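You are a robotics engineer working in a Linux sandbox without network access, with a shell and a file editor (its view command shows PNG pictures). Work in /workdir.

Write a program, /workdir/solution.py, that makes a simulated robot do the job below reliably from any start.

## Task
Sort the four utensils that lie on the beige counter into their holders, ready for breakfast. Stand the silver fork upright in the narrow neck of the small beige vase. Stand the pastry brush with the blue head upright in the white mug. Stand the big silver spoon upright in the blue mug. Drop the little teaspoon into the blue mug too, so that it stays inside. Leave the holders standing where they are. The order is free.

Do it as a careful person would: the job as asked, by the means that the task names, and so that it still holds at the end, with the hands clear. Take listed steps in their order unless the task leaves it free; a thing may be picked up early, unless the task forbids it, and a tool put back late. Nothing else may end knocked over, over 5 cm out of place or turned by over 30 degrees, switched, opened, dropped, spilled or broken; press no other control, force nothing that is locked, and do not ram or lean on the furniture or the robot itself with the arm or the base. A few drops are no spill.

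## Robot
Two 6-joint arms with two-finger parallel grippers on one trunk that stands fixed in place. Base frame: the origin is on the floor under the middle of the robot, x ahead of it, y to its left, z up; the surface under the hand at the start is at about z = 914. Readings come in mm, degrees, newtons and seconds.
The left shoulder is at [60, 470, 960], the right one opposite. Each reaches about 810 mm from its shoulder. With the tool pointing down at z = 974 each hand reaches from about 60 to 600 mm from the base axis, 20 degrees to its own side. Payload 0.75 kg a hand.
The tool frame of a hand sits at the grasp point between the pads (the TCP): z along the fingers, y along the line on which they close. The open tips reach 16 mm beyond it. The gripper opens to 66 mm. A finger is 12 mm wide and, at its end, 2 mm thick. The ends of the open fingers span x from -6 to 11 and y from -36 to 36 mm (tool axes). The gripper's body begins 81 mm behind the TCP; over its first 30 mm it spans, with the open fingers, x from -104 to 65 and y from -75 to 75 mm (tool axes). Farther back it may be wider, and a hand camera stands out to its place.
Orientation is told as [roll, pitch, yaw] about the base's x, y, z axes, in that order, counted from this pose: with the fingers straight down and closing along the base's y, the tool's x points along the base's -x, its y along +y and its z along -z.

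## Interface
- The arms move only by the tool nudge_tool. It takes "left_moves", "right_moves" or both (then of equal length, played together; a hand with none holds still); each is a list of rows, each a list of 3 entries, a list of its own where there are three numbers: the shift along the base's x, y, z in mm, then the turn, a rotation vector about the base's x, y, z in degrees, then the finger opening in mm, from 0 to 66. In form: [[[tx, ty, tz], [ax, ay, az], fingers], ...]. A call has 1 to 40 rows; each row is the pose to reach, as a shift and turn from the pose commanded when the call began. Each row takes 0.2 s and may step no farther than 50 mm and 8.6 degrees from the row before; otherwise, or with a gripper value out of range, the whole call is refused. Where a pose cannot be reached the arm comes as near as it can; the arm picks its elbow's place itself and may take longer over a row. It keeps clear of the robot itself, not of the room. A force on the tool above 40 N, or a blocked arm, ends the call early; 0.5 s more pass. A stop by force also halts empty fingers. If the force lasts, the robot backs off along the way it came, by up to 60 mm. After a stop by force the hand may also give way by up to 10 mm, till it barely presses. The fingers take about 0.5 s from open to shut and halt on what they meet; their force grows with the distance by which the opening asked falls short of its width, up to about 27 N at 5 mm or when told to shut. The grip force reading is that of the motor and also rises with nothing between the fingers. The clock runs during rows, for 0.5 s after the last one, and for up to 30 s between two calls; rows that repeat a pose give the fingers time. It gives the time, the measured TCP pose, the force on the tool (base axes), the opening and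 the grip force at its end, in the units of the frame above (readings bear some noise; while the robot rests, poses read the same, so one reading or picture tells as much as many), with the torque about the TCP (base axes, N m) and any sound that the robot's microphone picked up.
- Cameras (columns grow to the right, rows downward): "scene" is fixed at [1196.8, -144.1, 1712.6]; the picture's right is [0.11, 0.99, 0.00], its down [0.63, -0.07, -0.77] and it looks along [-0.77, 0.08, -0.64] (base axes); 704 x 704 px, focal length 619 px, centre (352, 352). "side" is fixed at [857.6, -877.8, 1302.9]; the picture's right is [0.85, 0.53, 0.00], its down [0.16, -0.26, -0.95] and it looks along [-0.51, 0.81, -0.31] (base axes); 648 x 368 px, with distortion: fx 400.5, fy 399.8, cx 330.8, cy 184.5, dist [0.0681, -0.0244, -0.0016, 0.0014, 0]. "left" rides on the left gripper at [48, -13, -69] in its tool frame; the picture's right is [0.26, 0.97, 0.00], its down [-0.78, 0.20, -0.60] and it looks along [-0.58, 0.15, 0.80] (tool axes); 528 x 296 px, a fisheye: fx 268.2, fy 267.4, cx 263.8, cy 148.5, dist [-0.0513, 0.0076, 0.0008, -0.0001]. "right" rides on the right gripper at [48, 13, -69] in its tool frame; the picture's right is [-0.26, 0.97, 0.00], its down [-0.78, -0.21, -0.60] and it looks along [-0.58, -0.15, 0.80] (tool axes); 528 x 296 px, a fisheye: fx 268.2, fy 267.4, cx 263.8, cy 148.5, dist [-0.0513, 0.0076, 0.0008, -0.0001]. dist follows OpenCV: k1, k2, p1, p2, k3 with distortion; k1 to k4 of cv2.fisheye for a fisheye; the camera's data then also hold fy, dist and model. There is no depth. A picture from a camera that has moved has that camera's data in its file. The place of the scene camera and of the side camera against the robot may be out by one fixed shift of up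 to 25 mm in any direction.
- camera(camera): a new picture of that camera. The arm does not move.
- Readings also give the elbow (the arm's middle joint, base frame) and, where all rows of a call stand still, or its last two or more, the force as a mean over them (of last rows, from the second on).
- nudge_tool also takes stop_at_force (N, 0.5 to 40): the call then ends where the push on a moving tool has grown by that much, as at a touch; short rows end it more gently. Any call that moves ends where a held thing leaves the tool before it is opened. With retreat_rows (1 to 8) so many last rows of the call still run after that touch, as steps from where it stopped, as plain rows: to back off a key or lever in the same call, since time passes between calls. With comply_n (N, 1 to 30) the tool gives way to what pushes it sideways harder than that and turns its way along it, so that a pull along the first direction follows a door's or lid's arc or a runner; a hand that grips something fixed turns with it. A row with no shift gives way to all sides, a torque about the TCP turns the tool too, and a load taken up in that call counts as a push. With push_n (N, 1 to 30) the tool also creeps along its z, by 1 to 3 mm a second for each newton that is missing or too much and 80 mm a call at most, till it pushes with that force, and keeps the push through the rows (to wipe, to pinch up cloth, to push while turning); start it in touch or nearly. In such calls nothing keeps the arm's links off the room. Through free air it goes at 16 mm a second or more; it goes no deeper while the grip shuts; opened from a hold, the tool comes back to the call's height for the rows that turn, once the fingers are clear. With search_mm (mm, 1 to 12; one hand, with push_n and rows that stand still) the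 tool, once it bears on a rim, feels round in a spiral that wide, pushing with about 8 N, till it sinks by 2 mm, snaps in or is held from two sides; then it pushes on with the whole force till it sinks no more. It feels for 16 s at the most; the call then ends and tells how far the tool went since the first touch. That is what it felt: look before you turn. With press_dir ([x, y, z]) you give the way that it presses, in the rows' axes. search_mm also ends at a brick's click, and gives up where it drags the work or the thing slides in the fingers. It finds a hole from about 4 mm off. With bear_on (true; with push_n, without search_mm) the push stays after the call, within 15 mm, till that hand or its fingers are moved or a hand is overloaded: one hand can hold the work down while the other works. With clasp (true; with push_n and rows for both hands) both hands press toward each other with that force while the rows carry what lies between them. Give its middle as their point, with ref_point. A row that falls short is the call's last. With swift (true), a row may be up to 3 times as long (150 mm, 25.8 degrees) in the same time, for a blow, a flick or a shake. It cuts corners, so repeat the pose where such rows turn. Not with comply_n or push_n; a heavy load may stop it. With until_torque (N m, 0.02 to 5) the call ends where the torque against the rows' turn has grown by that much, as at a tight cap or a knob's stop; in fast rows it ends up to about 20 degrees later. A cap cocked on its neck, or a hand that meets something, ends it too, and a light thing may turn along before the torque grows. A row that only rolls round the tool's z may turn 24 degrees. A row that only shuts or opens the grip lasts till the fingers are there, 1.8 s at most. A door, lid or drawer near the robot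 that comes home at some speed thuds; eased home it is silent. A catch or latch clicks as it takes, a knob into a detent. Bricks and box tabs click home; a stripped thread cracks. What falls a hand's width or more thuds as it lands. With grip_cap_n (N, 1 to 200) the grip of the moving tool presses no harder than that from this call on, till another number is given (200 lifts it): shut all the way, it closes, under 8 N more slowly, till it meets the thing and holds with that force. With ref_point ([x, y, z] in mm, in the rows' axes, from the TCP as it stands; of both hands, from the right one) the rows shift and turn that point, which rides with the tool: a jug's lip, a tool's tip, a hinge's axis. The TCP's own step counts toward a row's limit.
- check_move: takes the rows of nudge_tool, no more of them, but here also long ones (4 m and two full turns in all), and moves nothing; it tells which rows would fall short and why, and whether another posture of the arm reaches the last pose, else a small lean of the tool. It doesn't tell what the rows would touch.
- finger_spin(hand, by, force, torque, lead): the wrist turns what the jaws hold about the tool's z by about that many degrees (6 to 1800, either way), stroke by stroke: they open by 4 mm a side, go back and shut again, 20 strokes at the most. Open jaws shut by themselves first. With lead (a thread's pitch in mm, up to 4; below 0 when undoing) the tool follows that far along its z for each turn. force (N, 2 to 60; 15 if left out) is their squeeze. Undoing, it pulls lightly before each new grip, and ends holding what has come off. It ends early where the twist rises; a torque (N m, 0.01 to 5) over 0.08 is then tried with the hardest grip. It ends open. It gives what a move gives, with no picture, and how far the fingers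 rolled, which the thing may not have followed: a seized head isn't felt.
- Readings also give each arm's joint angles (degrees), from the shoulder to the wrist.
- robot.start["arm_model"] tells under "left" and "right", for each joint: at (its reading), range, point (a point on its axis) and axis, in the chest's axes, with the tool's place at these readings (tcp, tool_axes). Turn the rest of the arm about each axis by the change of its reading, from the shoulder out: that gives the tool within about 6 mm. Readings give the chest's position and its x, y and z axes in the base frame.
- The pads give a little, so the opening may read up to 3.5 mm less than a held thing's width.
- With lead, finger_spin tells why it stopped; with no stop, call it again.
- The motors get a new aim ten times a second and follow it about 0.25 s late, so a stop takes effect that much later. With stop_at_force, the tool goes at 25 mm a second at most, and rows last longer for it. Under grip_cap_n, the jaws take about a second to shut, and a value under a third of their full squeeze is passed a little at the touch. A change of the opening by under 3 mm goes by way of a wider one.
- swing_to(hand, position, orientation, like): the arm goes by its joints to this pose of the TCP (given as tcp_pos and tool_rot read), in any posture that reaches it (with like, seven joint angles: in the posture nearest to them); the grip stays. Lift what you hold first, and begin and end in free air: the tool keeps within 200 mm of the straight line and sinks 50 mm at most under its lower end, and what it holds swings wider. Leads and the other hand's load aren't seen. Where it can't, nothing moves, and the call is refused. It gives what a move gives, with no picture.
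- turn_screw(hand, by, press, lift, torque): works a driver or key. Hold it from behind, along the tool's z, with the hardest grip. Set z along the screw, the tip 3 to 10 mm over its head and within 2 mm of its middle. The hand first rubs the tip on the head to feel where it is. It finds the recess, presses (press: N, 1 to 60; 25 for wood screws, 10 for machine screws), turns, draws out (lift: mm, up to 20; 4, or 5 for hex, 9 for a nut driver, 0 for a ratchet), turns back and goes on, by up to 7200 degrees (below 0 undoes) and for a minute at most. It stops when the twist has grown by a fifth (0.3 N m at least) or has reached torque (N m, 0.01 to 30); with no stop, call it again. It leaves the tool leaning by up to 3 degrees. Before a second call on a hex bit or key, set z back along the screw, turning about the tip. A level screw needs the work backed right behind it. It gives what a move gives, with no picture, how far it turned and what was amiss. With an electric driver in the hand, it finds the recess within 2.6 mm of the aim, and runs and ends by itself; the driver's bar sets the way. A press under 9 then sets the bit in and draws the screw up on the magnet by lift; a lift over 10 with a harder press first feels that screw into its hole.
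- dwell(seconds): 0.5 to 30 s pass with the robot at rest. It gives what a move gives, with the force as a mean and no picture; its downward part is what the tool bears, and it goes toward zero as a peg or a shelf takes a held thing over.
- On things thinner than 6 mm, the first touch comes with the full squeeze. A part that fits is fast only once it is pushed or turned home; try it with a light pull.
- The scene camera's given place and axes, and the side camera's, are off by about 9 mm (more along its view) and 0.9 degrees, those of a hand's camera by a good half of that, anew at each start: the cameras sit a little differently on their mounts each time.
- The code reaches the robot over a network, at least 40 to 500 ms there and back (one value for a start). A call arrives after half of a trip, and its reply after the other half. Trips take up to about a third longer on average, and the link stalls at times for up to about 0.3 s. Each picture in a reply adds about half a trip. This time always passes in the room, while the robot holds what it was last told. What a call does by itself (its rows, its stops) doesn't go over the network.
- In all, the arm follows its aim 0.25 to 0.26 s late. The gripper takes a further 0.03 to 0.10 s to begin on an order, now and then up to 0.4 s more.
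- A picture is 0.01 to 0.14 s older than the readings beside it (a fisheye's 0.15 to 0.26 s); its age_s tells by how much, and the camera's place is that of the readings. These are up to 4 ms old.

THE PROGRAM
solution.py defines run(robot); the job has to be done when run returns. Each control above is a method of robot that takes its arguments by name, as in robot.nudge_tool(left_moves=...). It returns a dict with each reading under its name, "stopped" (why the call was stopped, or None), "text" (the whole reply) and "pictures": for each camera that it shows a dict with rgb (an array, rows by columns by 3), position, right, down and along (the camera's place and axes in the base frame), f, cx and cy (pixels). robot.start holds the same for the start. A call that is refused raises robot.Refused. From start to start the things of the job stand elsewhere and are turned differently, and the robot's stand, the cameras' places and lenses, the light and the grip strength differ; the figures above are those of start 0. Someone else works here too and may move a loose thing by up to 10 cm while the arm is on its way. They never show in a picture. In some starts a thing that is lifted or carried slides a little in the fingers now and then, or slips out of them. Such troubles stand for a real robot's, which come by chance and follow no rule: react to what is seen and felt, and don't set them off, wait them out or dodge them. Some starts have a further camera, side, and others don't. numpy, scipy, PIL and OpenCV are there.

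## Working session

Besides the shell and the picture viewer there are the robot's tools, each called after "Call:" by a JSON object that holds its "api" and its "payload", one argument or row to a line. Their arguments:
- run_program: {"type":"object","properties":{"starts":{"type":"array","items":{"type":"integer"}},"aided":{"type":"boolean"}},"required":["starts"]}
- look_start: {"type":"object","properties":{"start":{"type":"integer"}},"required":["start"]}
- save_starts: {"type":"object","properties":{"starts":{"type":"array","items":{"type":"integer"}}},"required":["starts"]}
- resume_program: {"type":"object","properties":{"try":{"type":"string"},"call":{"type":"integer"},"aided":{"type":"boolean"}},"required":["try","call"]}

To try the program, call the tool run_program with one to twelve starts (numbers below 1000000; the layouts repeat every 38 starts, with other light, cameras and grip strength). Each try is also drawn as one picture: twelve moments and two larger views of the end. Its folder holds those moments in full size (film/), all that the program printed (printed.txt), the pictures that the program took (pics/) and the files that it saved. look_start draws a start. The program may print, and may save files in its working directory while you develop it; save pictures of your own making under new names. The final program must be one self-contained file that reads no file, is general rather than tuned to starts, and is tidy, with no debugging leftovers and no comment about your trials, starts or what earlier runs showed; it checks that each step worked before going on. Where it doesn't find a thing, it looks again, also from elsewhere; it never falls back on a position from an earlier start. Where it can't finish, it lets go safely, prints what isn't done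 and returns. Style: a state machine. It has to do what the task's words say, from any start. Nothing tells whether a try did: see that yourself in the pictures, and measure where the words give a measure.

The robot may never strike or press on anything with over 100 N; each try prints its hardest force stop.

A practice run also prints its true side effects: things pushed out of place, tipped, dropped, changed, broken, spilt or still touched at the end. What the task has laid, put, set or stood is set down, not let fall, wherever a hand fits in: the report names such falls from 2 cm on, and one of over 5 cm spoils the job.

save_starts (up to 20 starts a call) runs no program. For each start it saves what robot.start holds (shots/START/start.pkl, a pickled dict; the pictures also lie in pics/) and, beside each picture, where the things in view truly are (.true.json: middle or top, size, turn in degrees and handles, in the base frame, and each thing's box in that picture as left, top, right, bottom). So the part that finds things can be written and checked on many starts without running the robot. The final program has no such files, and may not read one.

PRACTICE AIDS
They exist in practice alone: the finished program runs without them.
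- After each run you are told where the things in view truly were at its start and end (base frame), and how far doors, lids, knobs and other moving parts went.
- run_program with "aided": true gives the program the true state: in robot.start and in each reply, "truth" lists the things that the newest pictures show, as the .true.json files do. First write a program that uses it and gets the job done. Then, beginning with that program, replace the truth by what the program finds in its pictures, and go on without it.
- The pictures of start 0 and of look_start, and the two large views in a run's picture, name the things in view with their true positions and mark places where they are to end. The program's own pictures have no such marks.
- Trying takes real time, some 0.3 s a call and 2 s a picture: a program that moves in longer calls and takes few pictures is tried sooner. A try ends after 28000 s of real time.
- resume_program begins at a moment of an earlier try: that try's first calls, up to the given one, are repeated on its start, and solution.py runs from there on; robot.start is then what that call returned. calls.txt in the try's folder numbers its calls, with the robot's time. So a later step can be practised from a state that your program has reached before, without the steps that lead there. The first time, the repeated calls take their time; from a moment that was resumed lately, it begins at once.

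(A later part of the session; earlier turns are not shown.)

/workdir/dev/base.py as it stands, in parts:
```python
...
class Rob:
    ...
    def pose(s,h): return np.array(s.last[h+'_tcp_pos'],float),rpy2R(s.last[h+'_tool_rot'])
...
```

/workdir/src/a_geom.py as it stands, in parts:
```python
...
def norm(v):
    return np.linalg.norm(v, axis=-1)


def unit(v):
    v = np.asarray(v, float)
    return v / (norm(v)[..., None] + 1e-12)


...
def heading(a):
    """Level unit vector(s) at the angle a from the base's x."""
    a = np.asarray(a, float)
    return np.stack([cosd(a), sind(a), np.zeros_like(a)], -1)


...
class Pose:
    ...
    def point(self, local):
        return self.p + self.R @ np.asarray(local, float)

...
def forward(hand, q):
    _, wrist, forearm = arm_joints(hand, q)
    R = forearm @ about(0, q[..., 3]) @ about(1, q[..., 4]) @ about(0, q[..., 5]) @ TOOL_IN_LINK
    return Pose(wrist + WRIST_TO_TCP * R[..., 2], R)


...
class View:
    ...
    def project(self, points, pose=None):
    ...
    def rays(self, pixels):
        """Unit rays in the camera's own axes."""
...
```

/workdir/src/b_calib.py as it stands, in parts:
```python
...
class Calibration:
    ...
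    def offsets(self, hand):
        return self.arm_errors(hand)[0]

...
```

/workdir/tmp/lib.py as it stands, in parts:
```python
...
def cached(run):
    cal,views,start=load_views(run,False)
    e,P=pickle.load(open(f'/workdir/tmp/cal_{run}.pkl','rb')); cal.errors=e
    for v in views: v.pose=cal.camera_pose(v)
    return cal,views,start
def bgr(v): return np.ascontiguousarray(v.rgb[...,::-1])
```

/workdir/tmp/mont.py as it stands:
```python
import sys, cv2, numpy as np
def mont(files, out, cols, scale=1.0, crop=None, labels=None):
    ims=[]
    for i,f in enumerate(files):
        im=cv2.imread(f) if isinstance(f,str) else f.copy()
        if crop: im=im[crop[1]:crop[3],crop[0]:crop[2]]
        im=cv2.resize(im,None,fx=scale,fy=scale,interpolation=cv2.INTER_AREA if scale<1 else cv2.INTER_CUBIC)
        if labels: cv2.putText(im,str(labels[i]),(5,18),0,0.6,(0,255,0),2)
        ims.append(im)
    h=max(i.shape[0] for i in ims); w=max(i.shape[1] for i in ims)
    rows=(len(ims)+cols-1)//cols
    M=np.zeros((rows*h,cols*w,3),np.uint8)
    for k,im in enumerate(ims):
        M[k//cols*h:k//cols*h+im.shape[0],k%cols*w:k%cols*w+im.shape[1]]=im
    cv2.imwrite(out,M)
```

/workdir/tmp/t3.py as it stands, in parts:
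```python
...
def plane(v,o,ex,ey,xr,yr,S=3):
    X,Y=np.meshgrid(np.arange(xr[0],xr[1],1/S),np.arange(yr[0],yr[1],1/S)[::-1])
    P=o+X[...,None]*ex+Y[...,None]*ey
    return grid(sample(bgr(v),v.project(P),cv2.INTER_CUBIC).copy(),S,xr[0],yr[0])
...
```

View /workdir/tmp/m1.png

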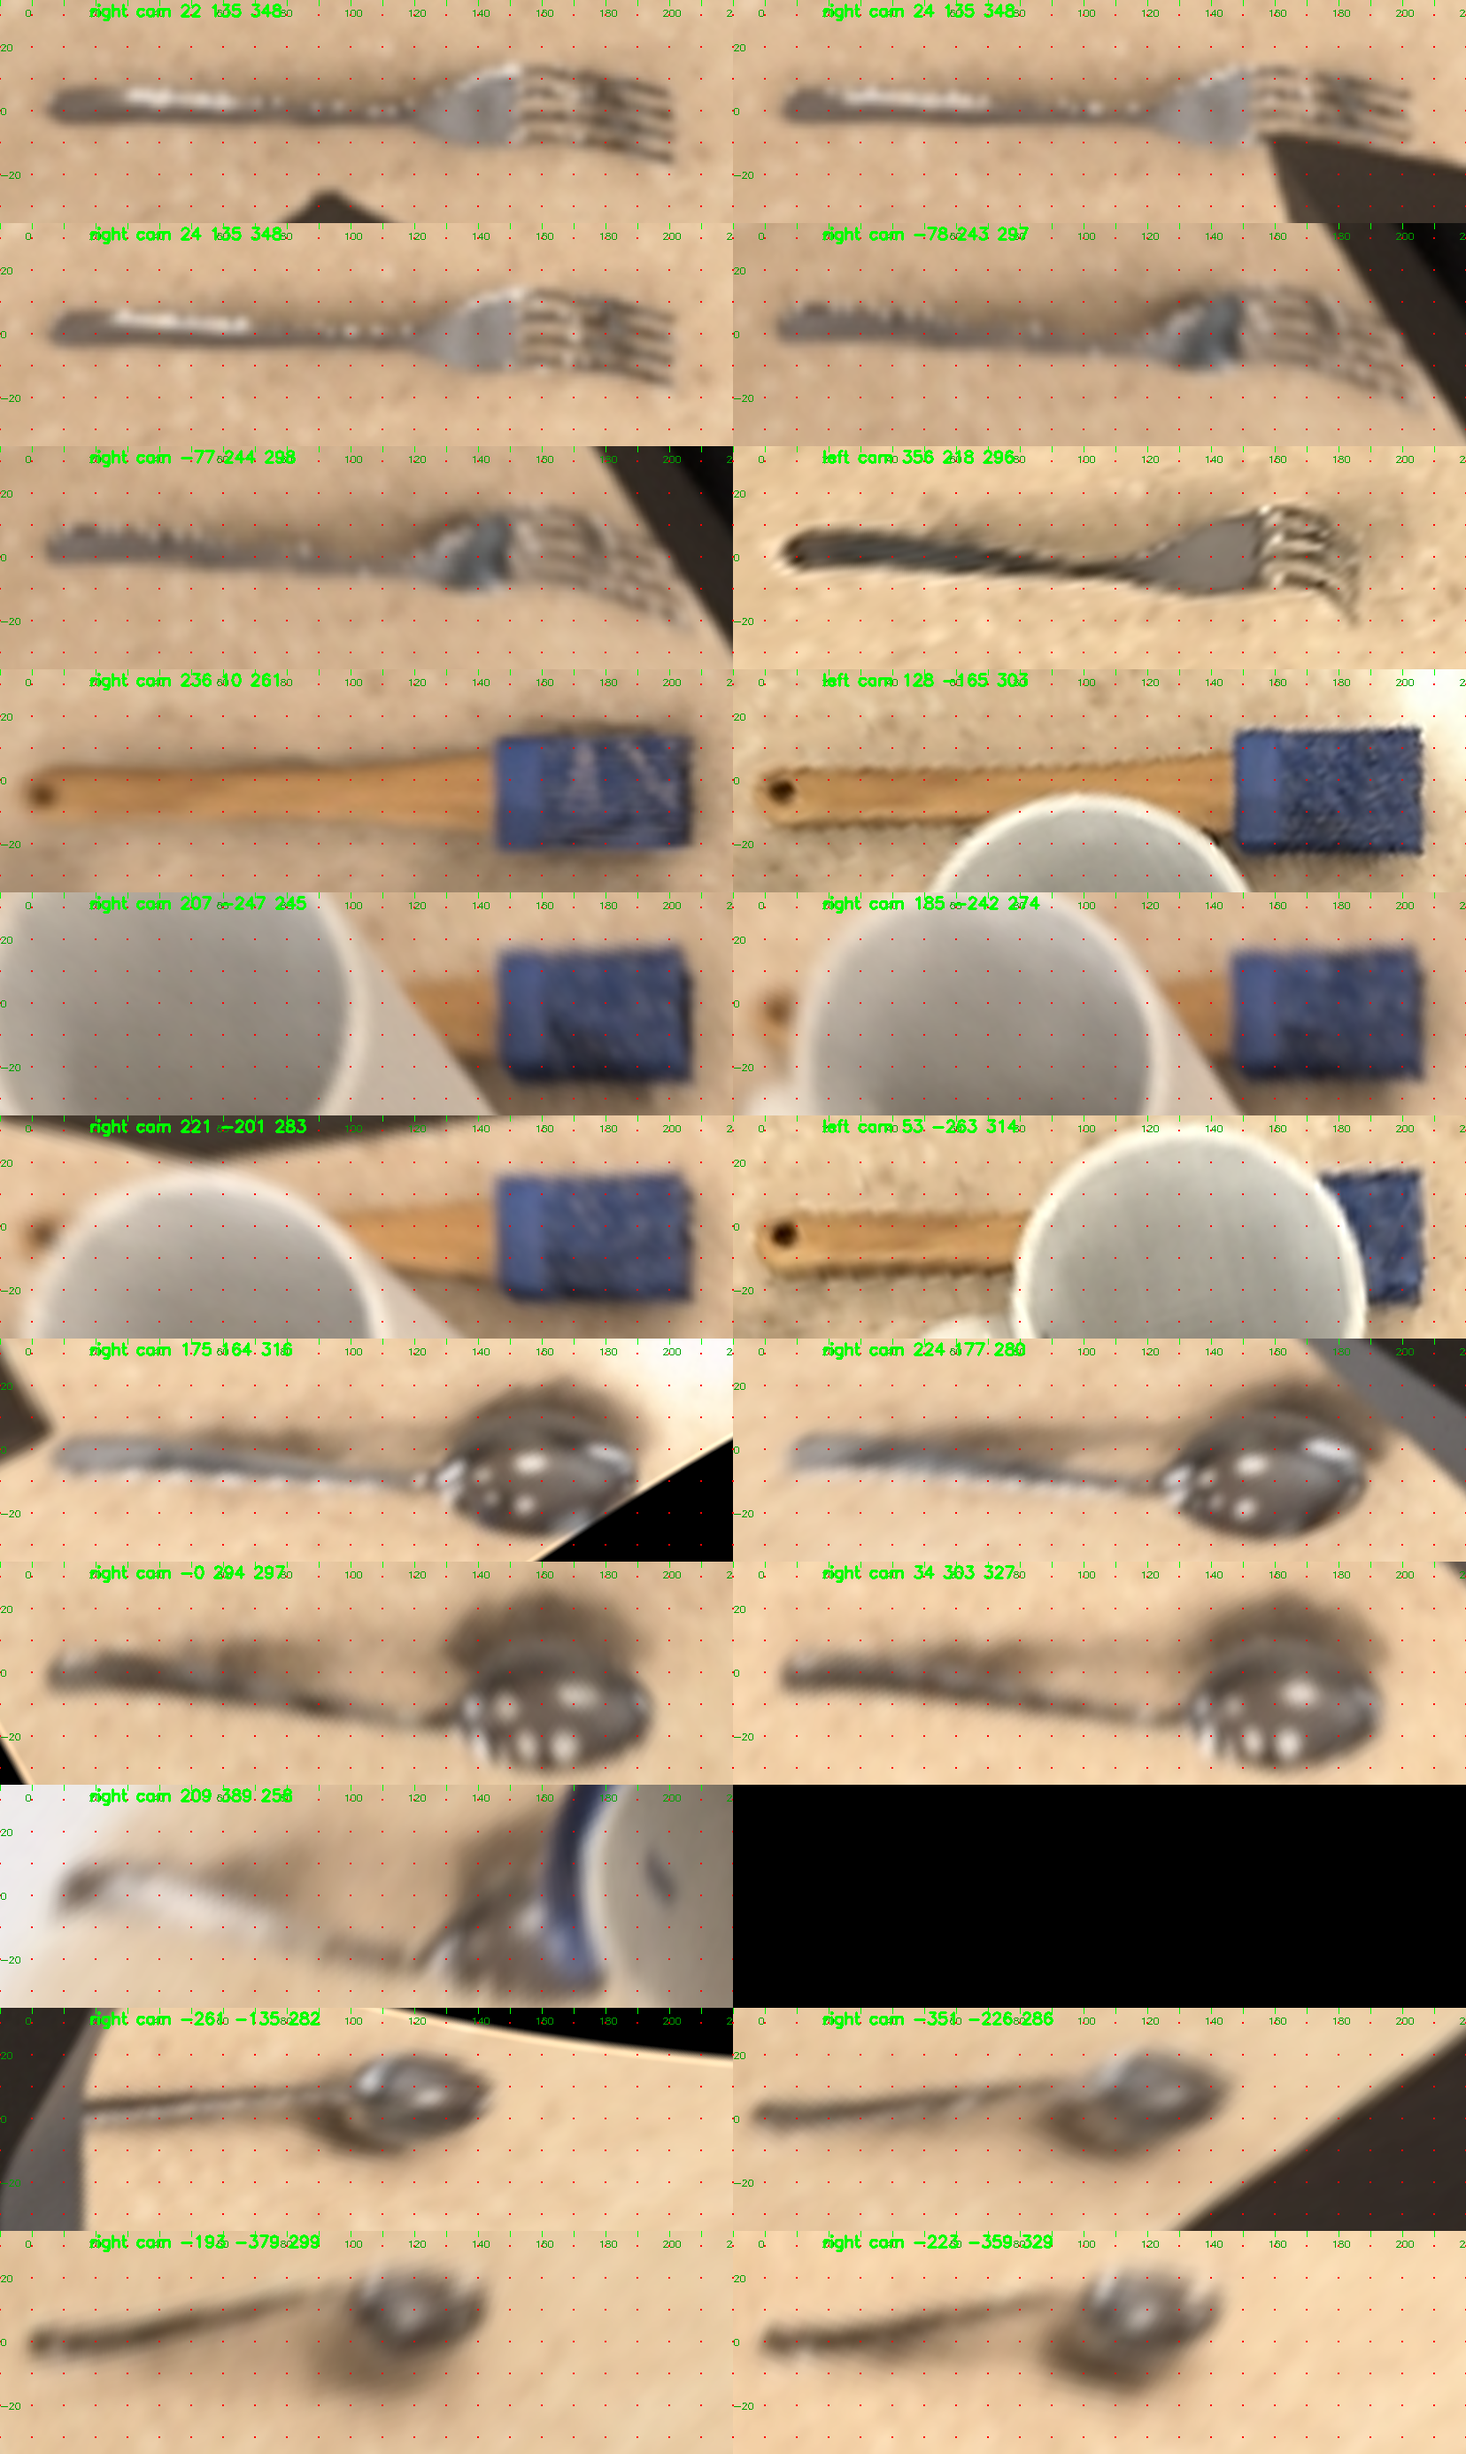

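```bash
cd /workdir/tmp; cat > t6.py <<'E'
from lib import *
ims=[];lab=[]
for r in ('004_start0','004_start12'):
    cal,views,start=cached(r)
    for i,v in enumerate(views):
        held=[h for h in HANDS if 1<v.grip[h]<30]
        if not held: continue
        h=held[0]; P=forward(h,v.joints[h]+cal.offsets(h)); u=v.project(P.p)
        im=bgr(v)
        if v.name=='scene':
            im=cv2.getRectSubPix(im,(528,296),(float(u[0]),float(u[1])+20))
        ims.append(im); lab.append('%s %d %s %.1f'%(r[4:],i,v.name,v.grip[h]))
print(len(ims))
mont(ims,'m1.png',4,0.9,labels=lab)
E
python t6.py; grep -n TRUTH /workdir/runs/004_start12/printed.txt | head -40
```

```text
20
20:   TRUTH fork [492.0, -375.0, 925.0] yaw -83.0 tilt 0 [914.0, 936.0] in tool c [26.4  4.8 10.3] d [-0.84  0.02 -0.54]
23:   TRUTH fork [492.0, -373.0, 993.0] yaw -82.0 tilt 1 [981.0, 1006.0] in tool c [27.9  2.7 10.4] d [-0.86  0.05 -0.51]
27:   TRUTH fork [373.0, -470.0, 1135.0] yaw 4.0 tilt 29 [1077.0, 1192.0] in tool c [24.2 -0.  19.6] d [-0.77  0.08 -0.63]
30:   TRUTH fork [529.0, -64.0, 1184.0] yaw -133.0 tilt 99 [1086.0, 1283.0] in tool c [11.2 -8.1  4.4] d [-0.74  0.09 -0.66]
41:   TRUTH fork [373.0, -468.0, 1142.0] yaw 5.0 tilt 29 [1084.0, 1199.0] in tool c [24.  -0.9 19.3] d [-0.79  0.03 -0.62]
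50:   TRUTH fork [493.0, -375.0, 925.0] yaw -82.0 tilt 0 [914.0, 936.0] in tool c [-2.2  8.  71.7] d [-0.84  0.01 -0.54]
66:   TRUTH brush [391.0, -200.0, 920.0] yaw 27.0 tilt 0 [914.0, 926.0] in tool c [25.8  4.4  5.3] d [-0.99  0.    0.16]
69:   TRUTH brush [391.0, -199.0, 987.0] yaw 27.0 tilt 1 [979.0, 995.0] in tool c [26.6  4.8  5.1] d [-0.99  0.01  0.16]
73:   TRUTH brush [374.0, -468.0, 1147.0] yaw 6.0 tilt 10 [1123.0, 1170.0] in tool c [25.5  0.4  8.6] d [-0.99  0.09  0.14]
76:   TRUTH brush [541.0, -72.0, 1190.0] yaw 74.0 tilt 83 [1087.0, 1294.0] in tool c [  8.9 -17.3  -7.4] d [-0.99  0.    0.12]
86:   TRUTH brush [535.0, -86.0, 1160.0] yaw 0.0 tilt 75 [1058.0, 1262.0] in tool c [ 39.  -25.2  11.7] d [-0.96  0.    0.27]
91:   TRUTH brush [611.0, -84.0, 1266.0] yaw -5.0 tilt 89 [1162.0, 1369.0] in tool c [ 12.7 -23.2   1.8] d [-0.99 -0.03  0.14]
100:   TRUTH brush [637.0, -124.0, 929.0] yaw -93.0 tilt 90 [904.0, 954.0] in tool c [ 288.5  -89.4 -166.3] d [-0.2  -0.67 -0.71]
117:   TRUTH teaspoon [476.0, 301.0, 921.0] yaw -144.0 tilt 8 [912.0, 930.0] in tool c [-10.   -0.1  16.2] d [ 0.94 -0.01 -0.34]
120:   TRUTH teaspoon [478.0, 301.0, 990.0] yaw -143.0 tilt 6 [980.0, 999.0] in tool c [-10.6   0.1  15.6] d [ 0.93  0.03 -0.37]
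124:   TRUTH teaspoon [406.0, 471.0, 1139.0] yaw -179.0 tilt 23 [1106.0, 1173.0] in tool c [-10.9  -0.3  16.2] d [ 0.94  0.01 -0.33]
127:   TRUTH teaspoon [526.0, 51.0, 1181.0] yaw -45.0 tilt 88 [1111.0, 1251.0] in tool c [-10.6  -1.3  16.1] d [ 0.94 -0.04 -0.34]
137:   TRUTH teaspoon [590.0, 11.0, 1302.0] yaw 142.0 tilt 121 [1239.0, 1365.0] in tool c [-11.2  -1.2  16.2] d [ 0.95  0.01 -0.31]
142:   TRUTH teaspoon [614.0, 18.0, 1338.0] yaw 150.0 tilt 125 [1276.0, 1401.0] in tool c [-11.7  -0.8  16.1] d [ 0.93  0.   -0.36]
151:   TRUTH teaspoon [774.0, 298.0, 921.0] yaw -156.0 tilt 0 [914.0, 928.0] in tool c [-440.  -227.8 -182.7] d [ 0.26  0.92 -0.29]
```

View /workdir/tmp/m1.png

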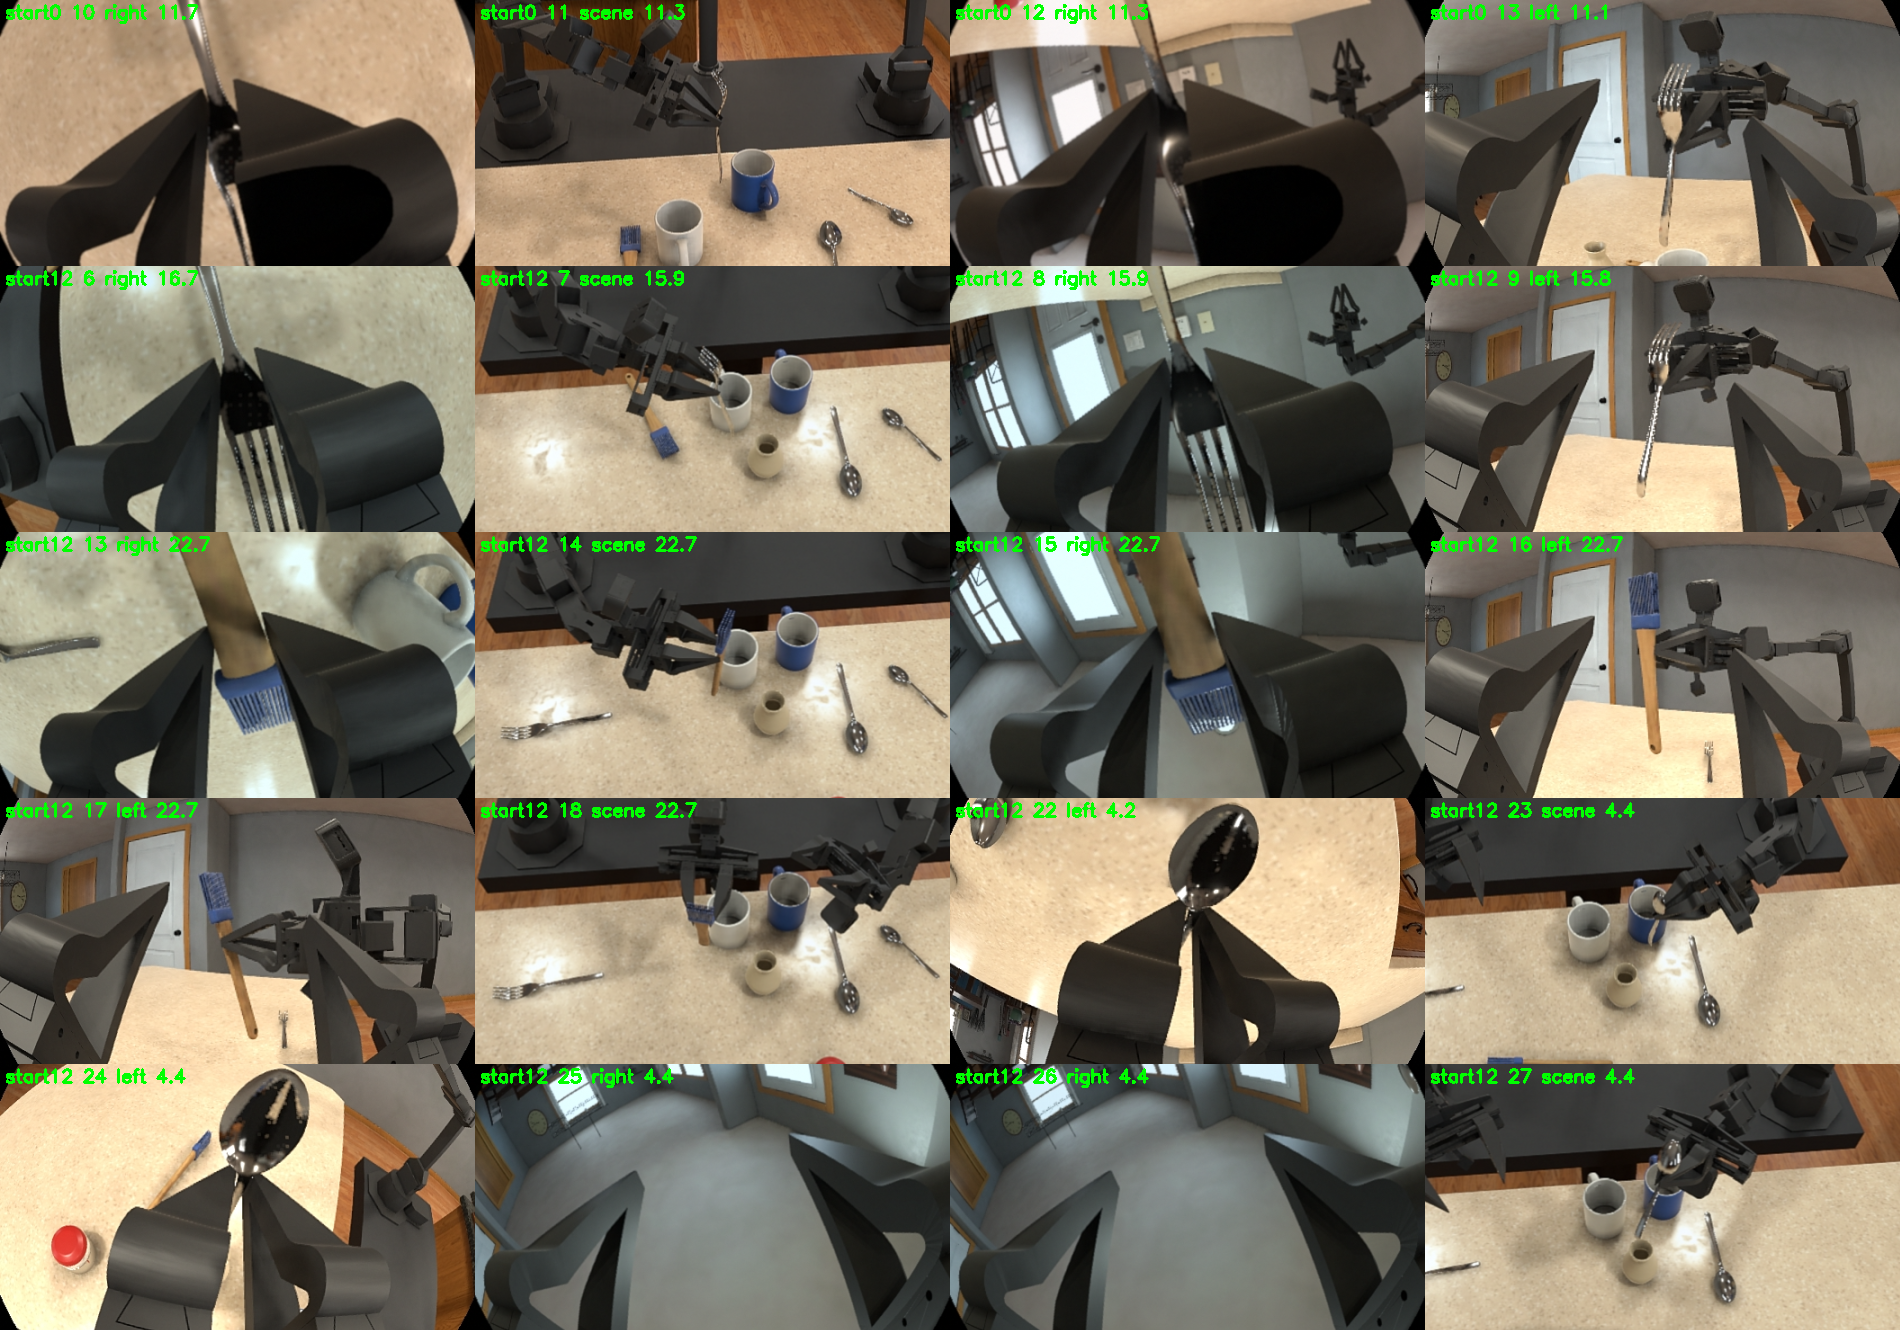

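```bash
cd /workdir; cat > src/c_shapes.py <<'E'


# -------------------------------------------------------------------- shapes

def ring(radius, height=0.0, count=24):
    return radius * heading(np.linspace(0, 360, count + 1)) + height * UP


def pieces(line, step):
    """Cuts a line of points into even pieces: their two ends, as an array (2, n, 3)."""
    run = np.r_[0, np.cumsum(norm(np.diff(line, axis=0)))]
    cuts = np.linspace(0, run[-1], max(2, round(run[-1] / step) + 1))
    points = np.stack([np.interp(cuts, run, line[:, k]) for k in range(3)], -1)
    return np.stack([points[:-1], points[1:]])


class Holder:
    """A round thing that stands on the counter; its profile lists (height, radius)."""

    def __init__(self, profile, lips, handle=0.0):
        self.profile, self.lips, self.handle = np.array(profile, float), lips, handle
        self.height, self.radius = self.profile.max(0)
        self.rim = np.concatenate([pieces(ring(radius, self.height, 48), 7.0) for radius in lips], 1)
        self.body = np.concatenate([ring(radius, height) for height, radius in profile])

    def outline(self, view, place):
        """Pieces of the rim and of the body's silhouette, about the foot's middle."""
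        hull = cv2.convexHull(view.project(place + self.body).astype(np.float32), returnPoints=False).ravel()
        sides = pieces(self.body[np.r_[hull, hull[0]]], 7.0)
        return np.concatenate([self.rim, sides[:, sides[..., 2].max(0) < self.profile[-1, 0] - 1]], 1)


class Utensil:
    """A flat thing with its foot (the handle's end) at the origin, its head toward x and its face toward z.

    Its sections list (distance from the foot, half width, height of the middle when it lies face up).
    """

    def __init__(self, sections, thickness, neck, holder):
        self.sections, self.thickness = np.array(sections, float), thickness
        self.neck, self.holder = neck, holder
        self.length = self.sections[-1, 0]
        s, width, height = self.sections.T
        edge = np.c_[s, width, height]
        self.edge = pieces(np.concatenate([edge, edge[::-1] * [1, -1, 1], edge[:1]]), 6.0)
        self.stations = np.linspace(0, self.length, 12)

    def spine(self, s):
        s = np.asarray(s, float)
        return np.stack([s, np.zeros_like(s), np.interp(s, self.sections[:, 0], self.sections[:, 2])], -1)

    def half_width(self, s):
        return np.interp(s, self.sections[:, 0], self.sections[:, 1])

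    def outline(self, view, pose):
        """Pieces of the silhouette, in the utensil's own axes."""
        sight = (pose.point(self.spine(self.length / 2)) - view.pose.p) @ pose.R
        lift = -np.sign(self.edge[..., 1:2].sum(0) * sight[1] * sight[2]) * self.thickness / 2
        return self.edge + lift * UP


SPOON = np.array([(0, 2.5, 1.5), (5, 5, 1.5), (25, 5, 2.5), (60, 4, 8), (100, 2.7, 15), (120, 2.5, 17), (128, 5, 15.5),
                  (134, 12, 14.5), (143, 17, 14), (158, 19.3, 14), (172, 17, 14), (183, 11, 14), (189, 3, 14)])
UTENSILS = {
    "fork": Utensil([(0, 3, 1.5), (5, 5.3, 1.5), (25, 5.3, 2.5), (60, 4.5, 7), (95, 3.2, 11.5), (112, 3.2, 12.5),
                     (120, 6, 11), (130, 10.5, 7.5), (147, 12.5, 3), (160, 12.5, 3), (178, 12, 10), (195, 11, 21)],
                    2.5, 105.0, "vase"),
    "brush": Utensil([(0, 3, 4), (3, 7, 4), (9, 8.7, 4), (60, 8.2, 4.5), (90, 8.7, 5), (120, 10.5, 5), (147, 12.5, 5.5),
                      (147.1, 18, 5.5), (206, 18, 5.5)], 8.0, 120.0, "white mug"),
    "teaspoon": Utensil(SPOON * 0.74, 2.0, 80.0, "blue mug"),
    "spoon": Utensil(SPOON, 2.5, 113.0, "blue mug"),
}
MUG = Holder([(0, 34), (5, 37.5), (95, 38)], (34.5, 38.0), handle=77.0)
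HOLDERS = {
    "blue mug": MUG,
    "white mug": MUG,
    "vase": Holder([(0, 20), (8, 26.5), (17, 30), (27, 31.3), (42, 28), (58, 22), (70, 16)], (17.0, 19.0)),
    "timer": Holder([(0, 30), (5, 34), (50, 35), (60, 33)], (33.0,)),
}
E
python - <<'E'
s=open('/workdir/src/c_shapes.py').read()
s=s.replace('''    def __init__(self, profile, lips, handle=0.0):
        self.profile, self.lips, self.handle = np.array(profile, float), lips, handle
        self.height, self.radius = self.profile.max(0)''','''    def __init__(self, height, lips, profile, handle=0.0):
        self.height, self.lips, self.handle = height, lips, handle
        self.profile = np.array(profile, float)
        self.radius = self.profile[:, 1].max()''')
s=s.replace('Holder([(0, 34), (5, 37.5), (95, 38)], (34.5, 38.0), handle=77.0)','Holder(95.0, (34.5, 38.0), [(0, 34), (5, 37.5), (95, 38)], handle=77.0)')
s=s.replace('Holder([(0, 20), (8, 26.5), (17, 30), (27, 31.3), (42, 28), (58, 22), (70, 16)], (17.0, 19.0))','Holder(91.0, (17.0, 19.0), [(0, 20), (8, 26.5), (17, 30), (27, 31.3), (42, 28), (58, 22), (70, 16)])')
s=s.replace('Holder([(0, 30), (5, 34), (50, 35), (60, 33)], (33.0,))','Holder(60.0, (33.0,), [(0, 30), (5, 34), (50, 35), (60, 33)])')
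open('/workdir/src/c_shapes.py','w').write(s)
E
cd tmp; cat > t7.py <<'E'
from lib import *
from t3 import plane
ims=[];lab=[]
cal,views,start=cached('003_start0')
# timer place from red pixels
pts=[]
for v in views:
    rgb=v.rgb.astype(float); m=(rgb[...,0]>2.2*rgb[...,1])&(rgb[...,0]>100)&(rgb[...,2]>0.7*rgb[...,1])
    if v.name=='scene': m[:400]=0
    if m.sum()<60: continue
    u=np.argwhere(m)[:,::-1]; u=np.median(u,0); pts.append((v,v.pose.R@v.rays(u)))
A=sum(np.eye(3)-np.outer(d,d) for v,d in pts); b=sum((np.eye(3)-np.outer(d,d))@v.pose.p for v,d in pts); c=np.linalg.solve(A,b); print(c)
c[2]=914
for v,d in pts[:12]:
    el=np.degrees(np.arcsin(-d[2])); d=unit((c-v.pose.p)*[1,1,0]); ims.append(plane(v,c,np.cross(d,UP),UP,(-70,70),(-25,105))); lab.append('%s %.0f'%(v.name,el))
mont(ims,'m1.png',4,1,labels=lab)
E
python t7.py
```

```text
[825.2   52.66 965.35]
```

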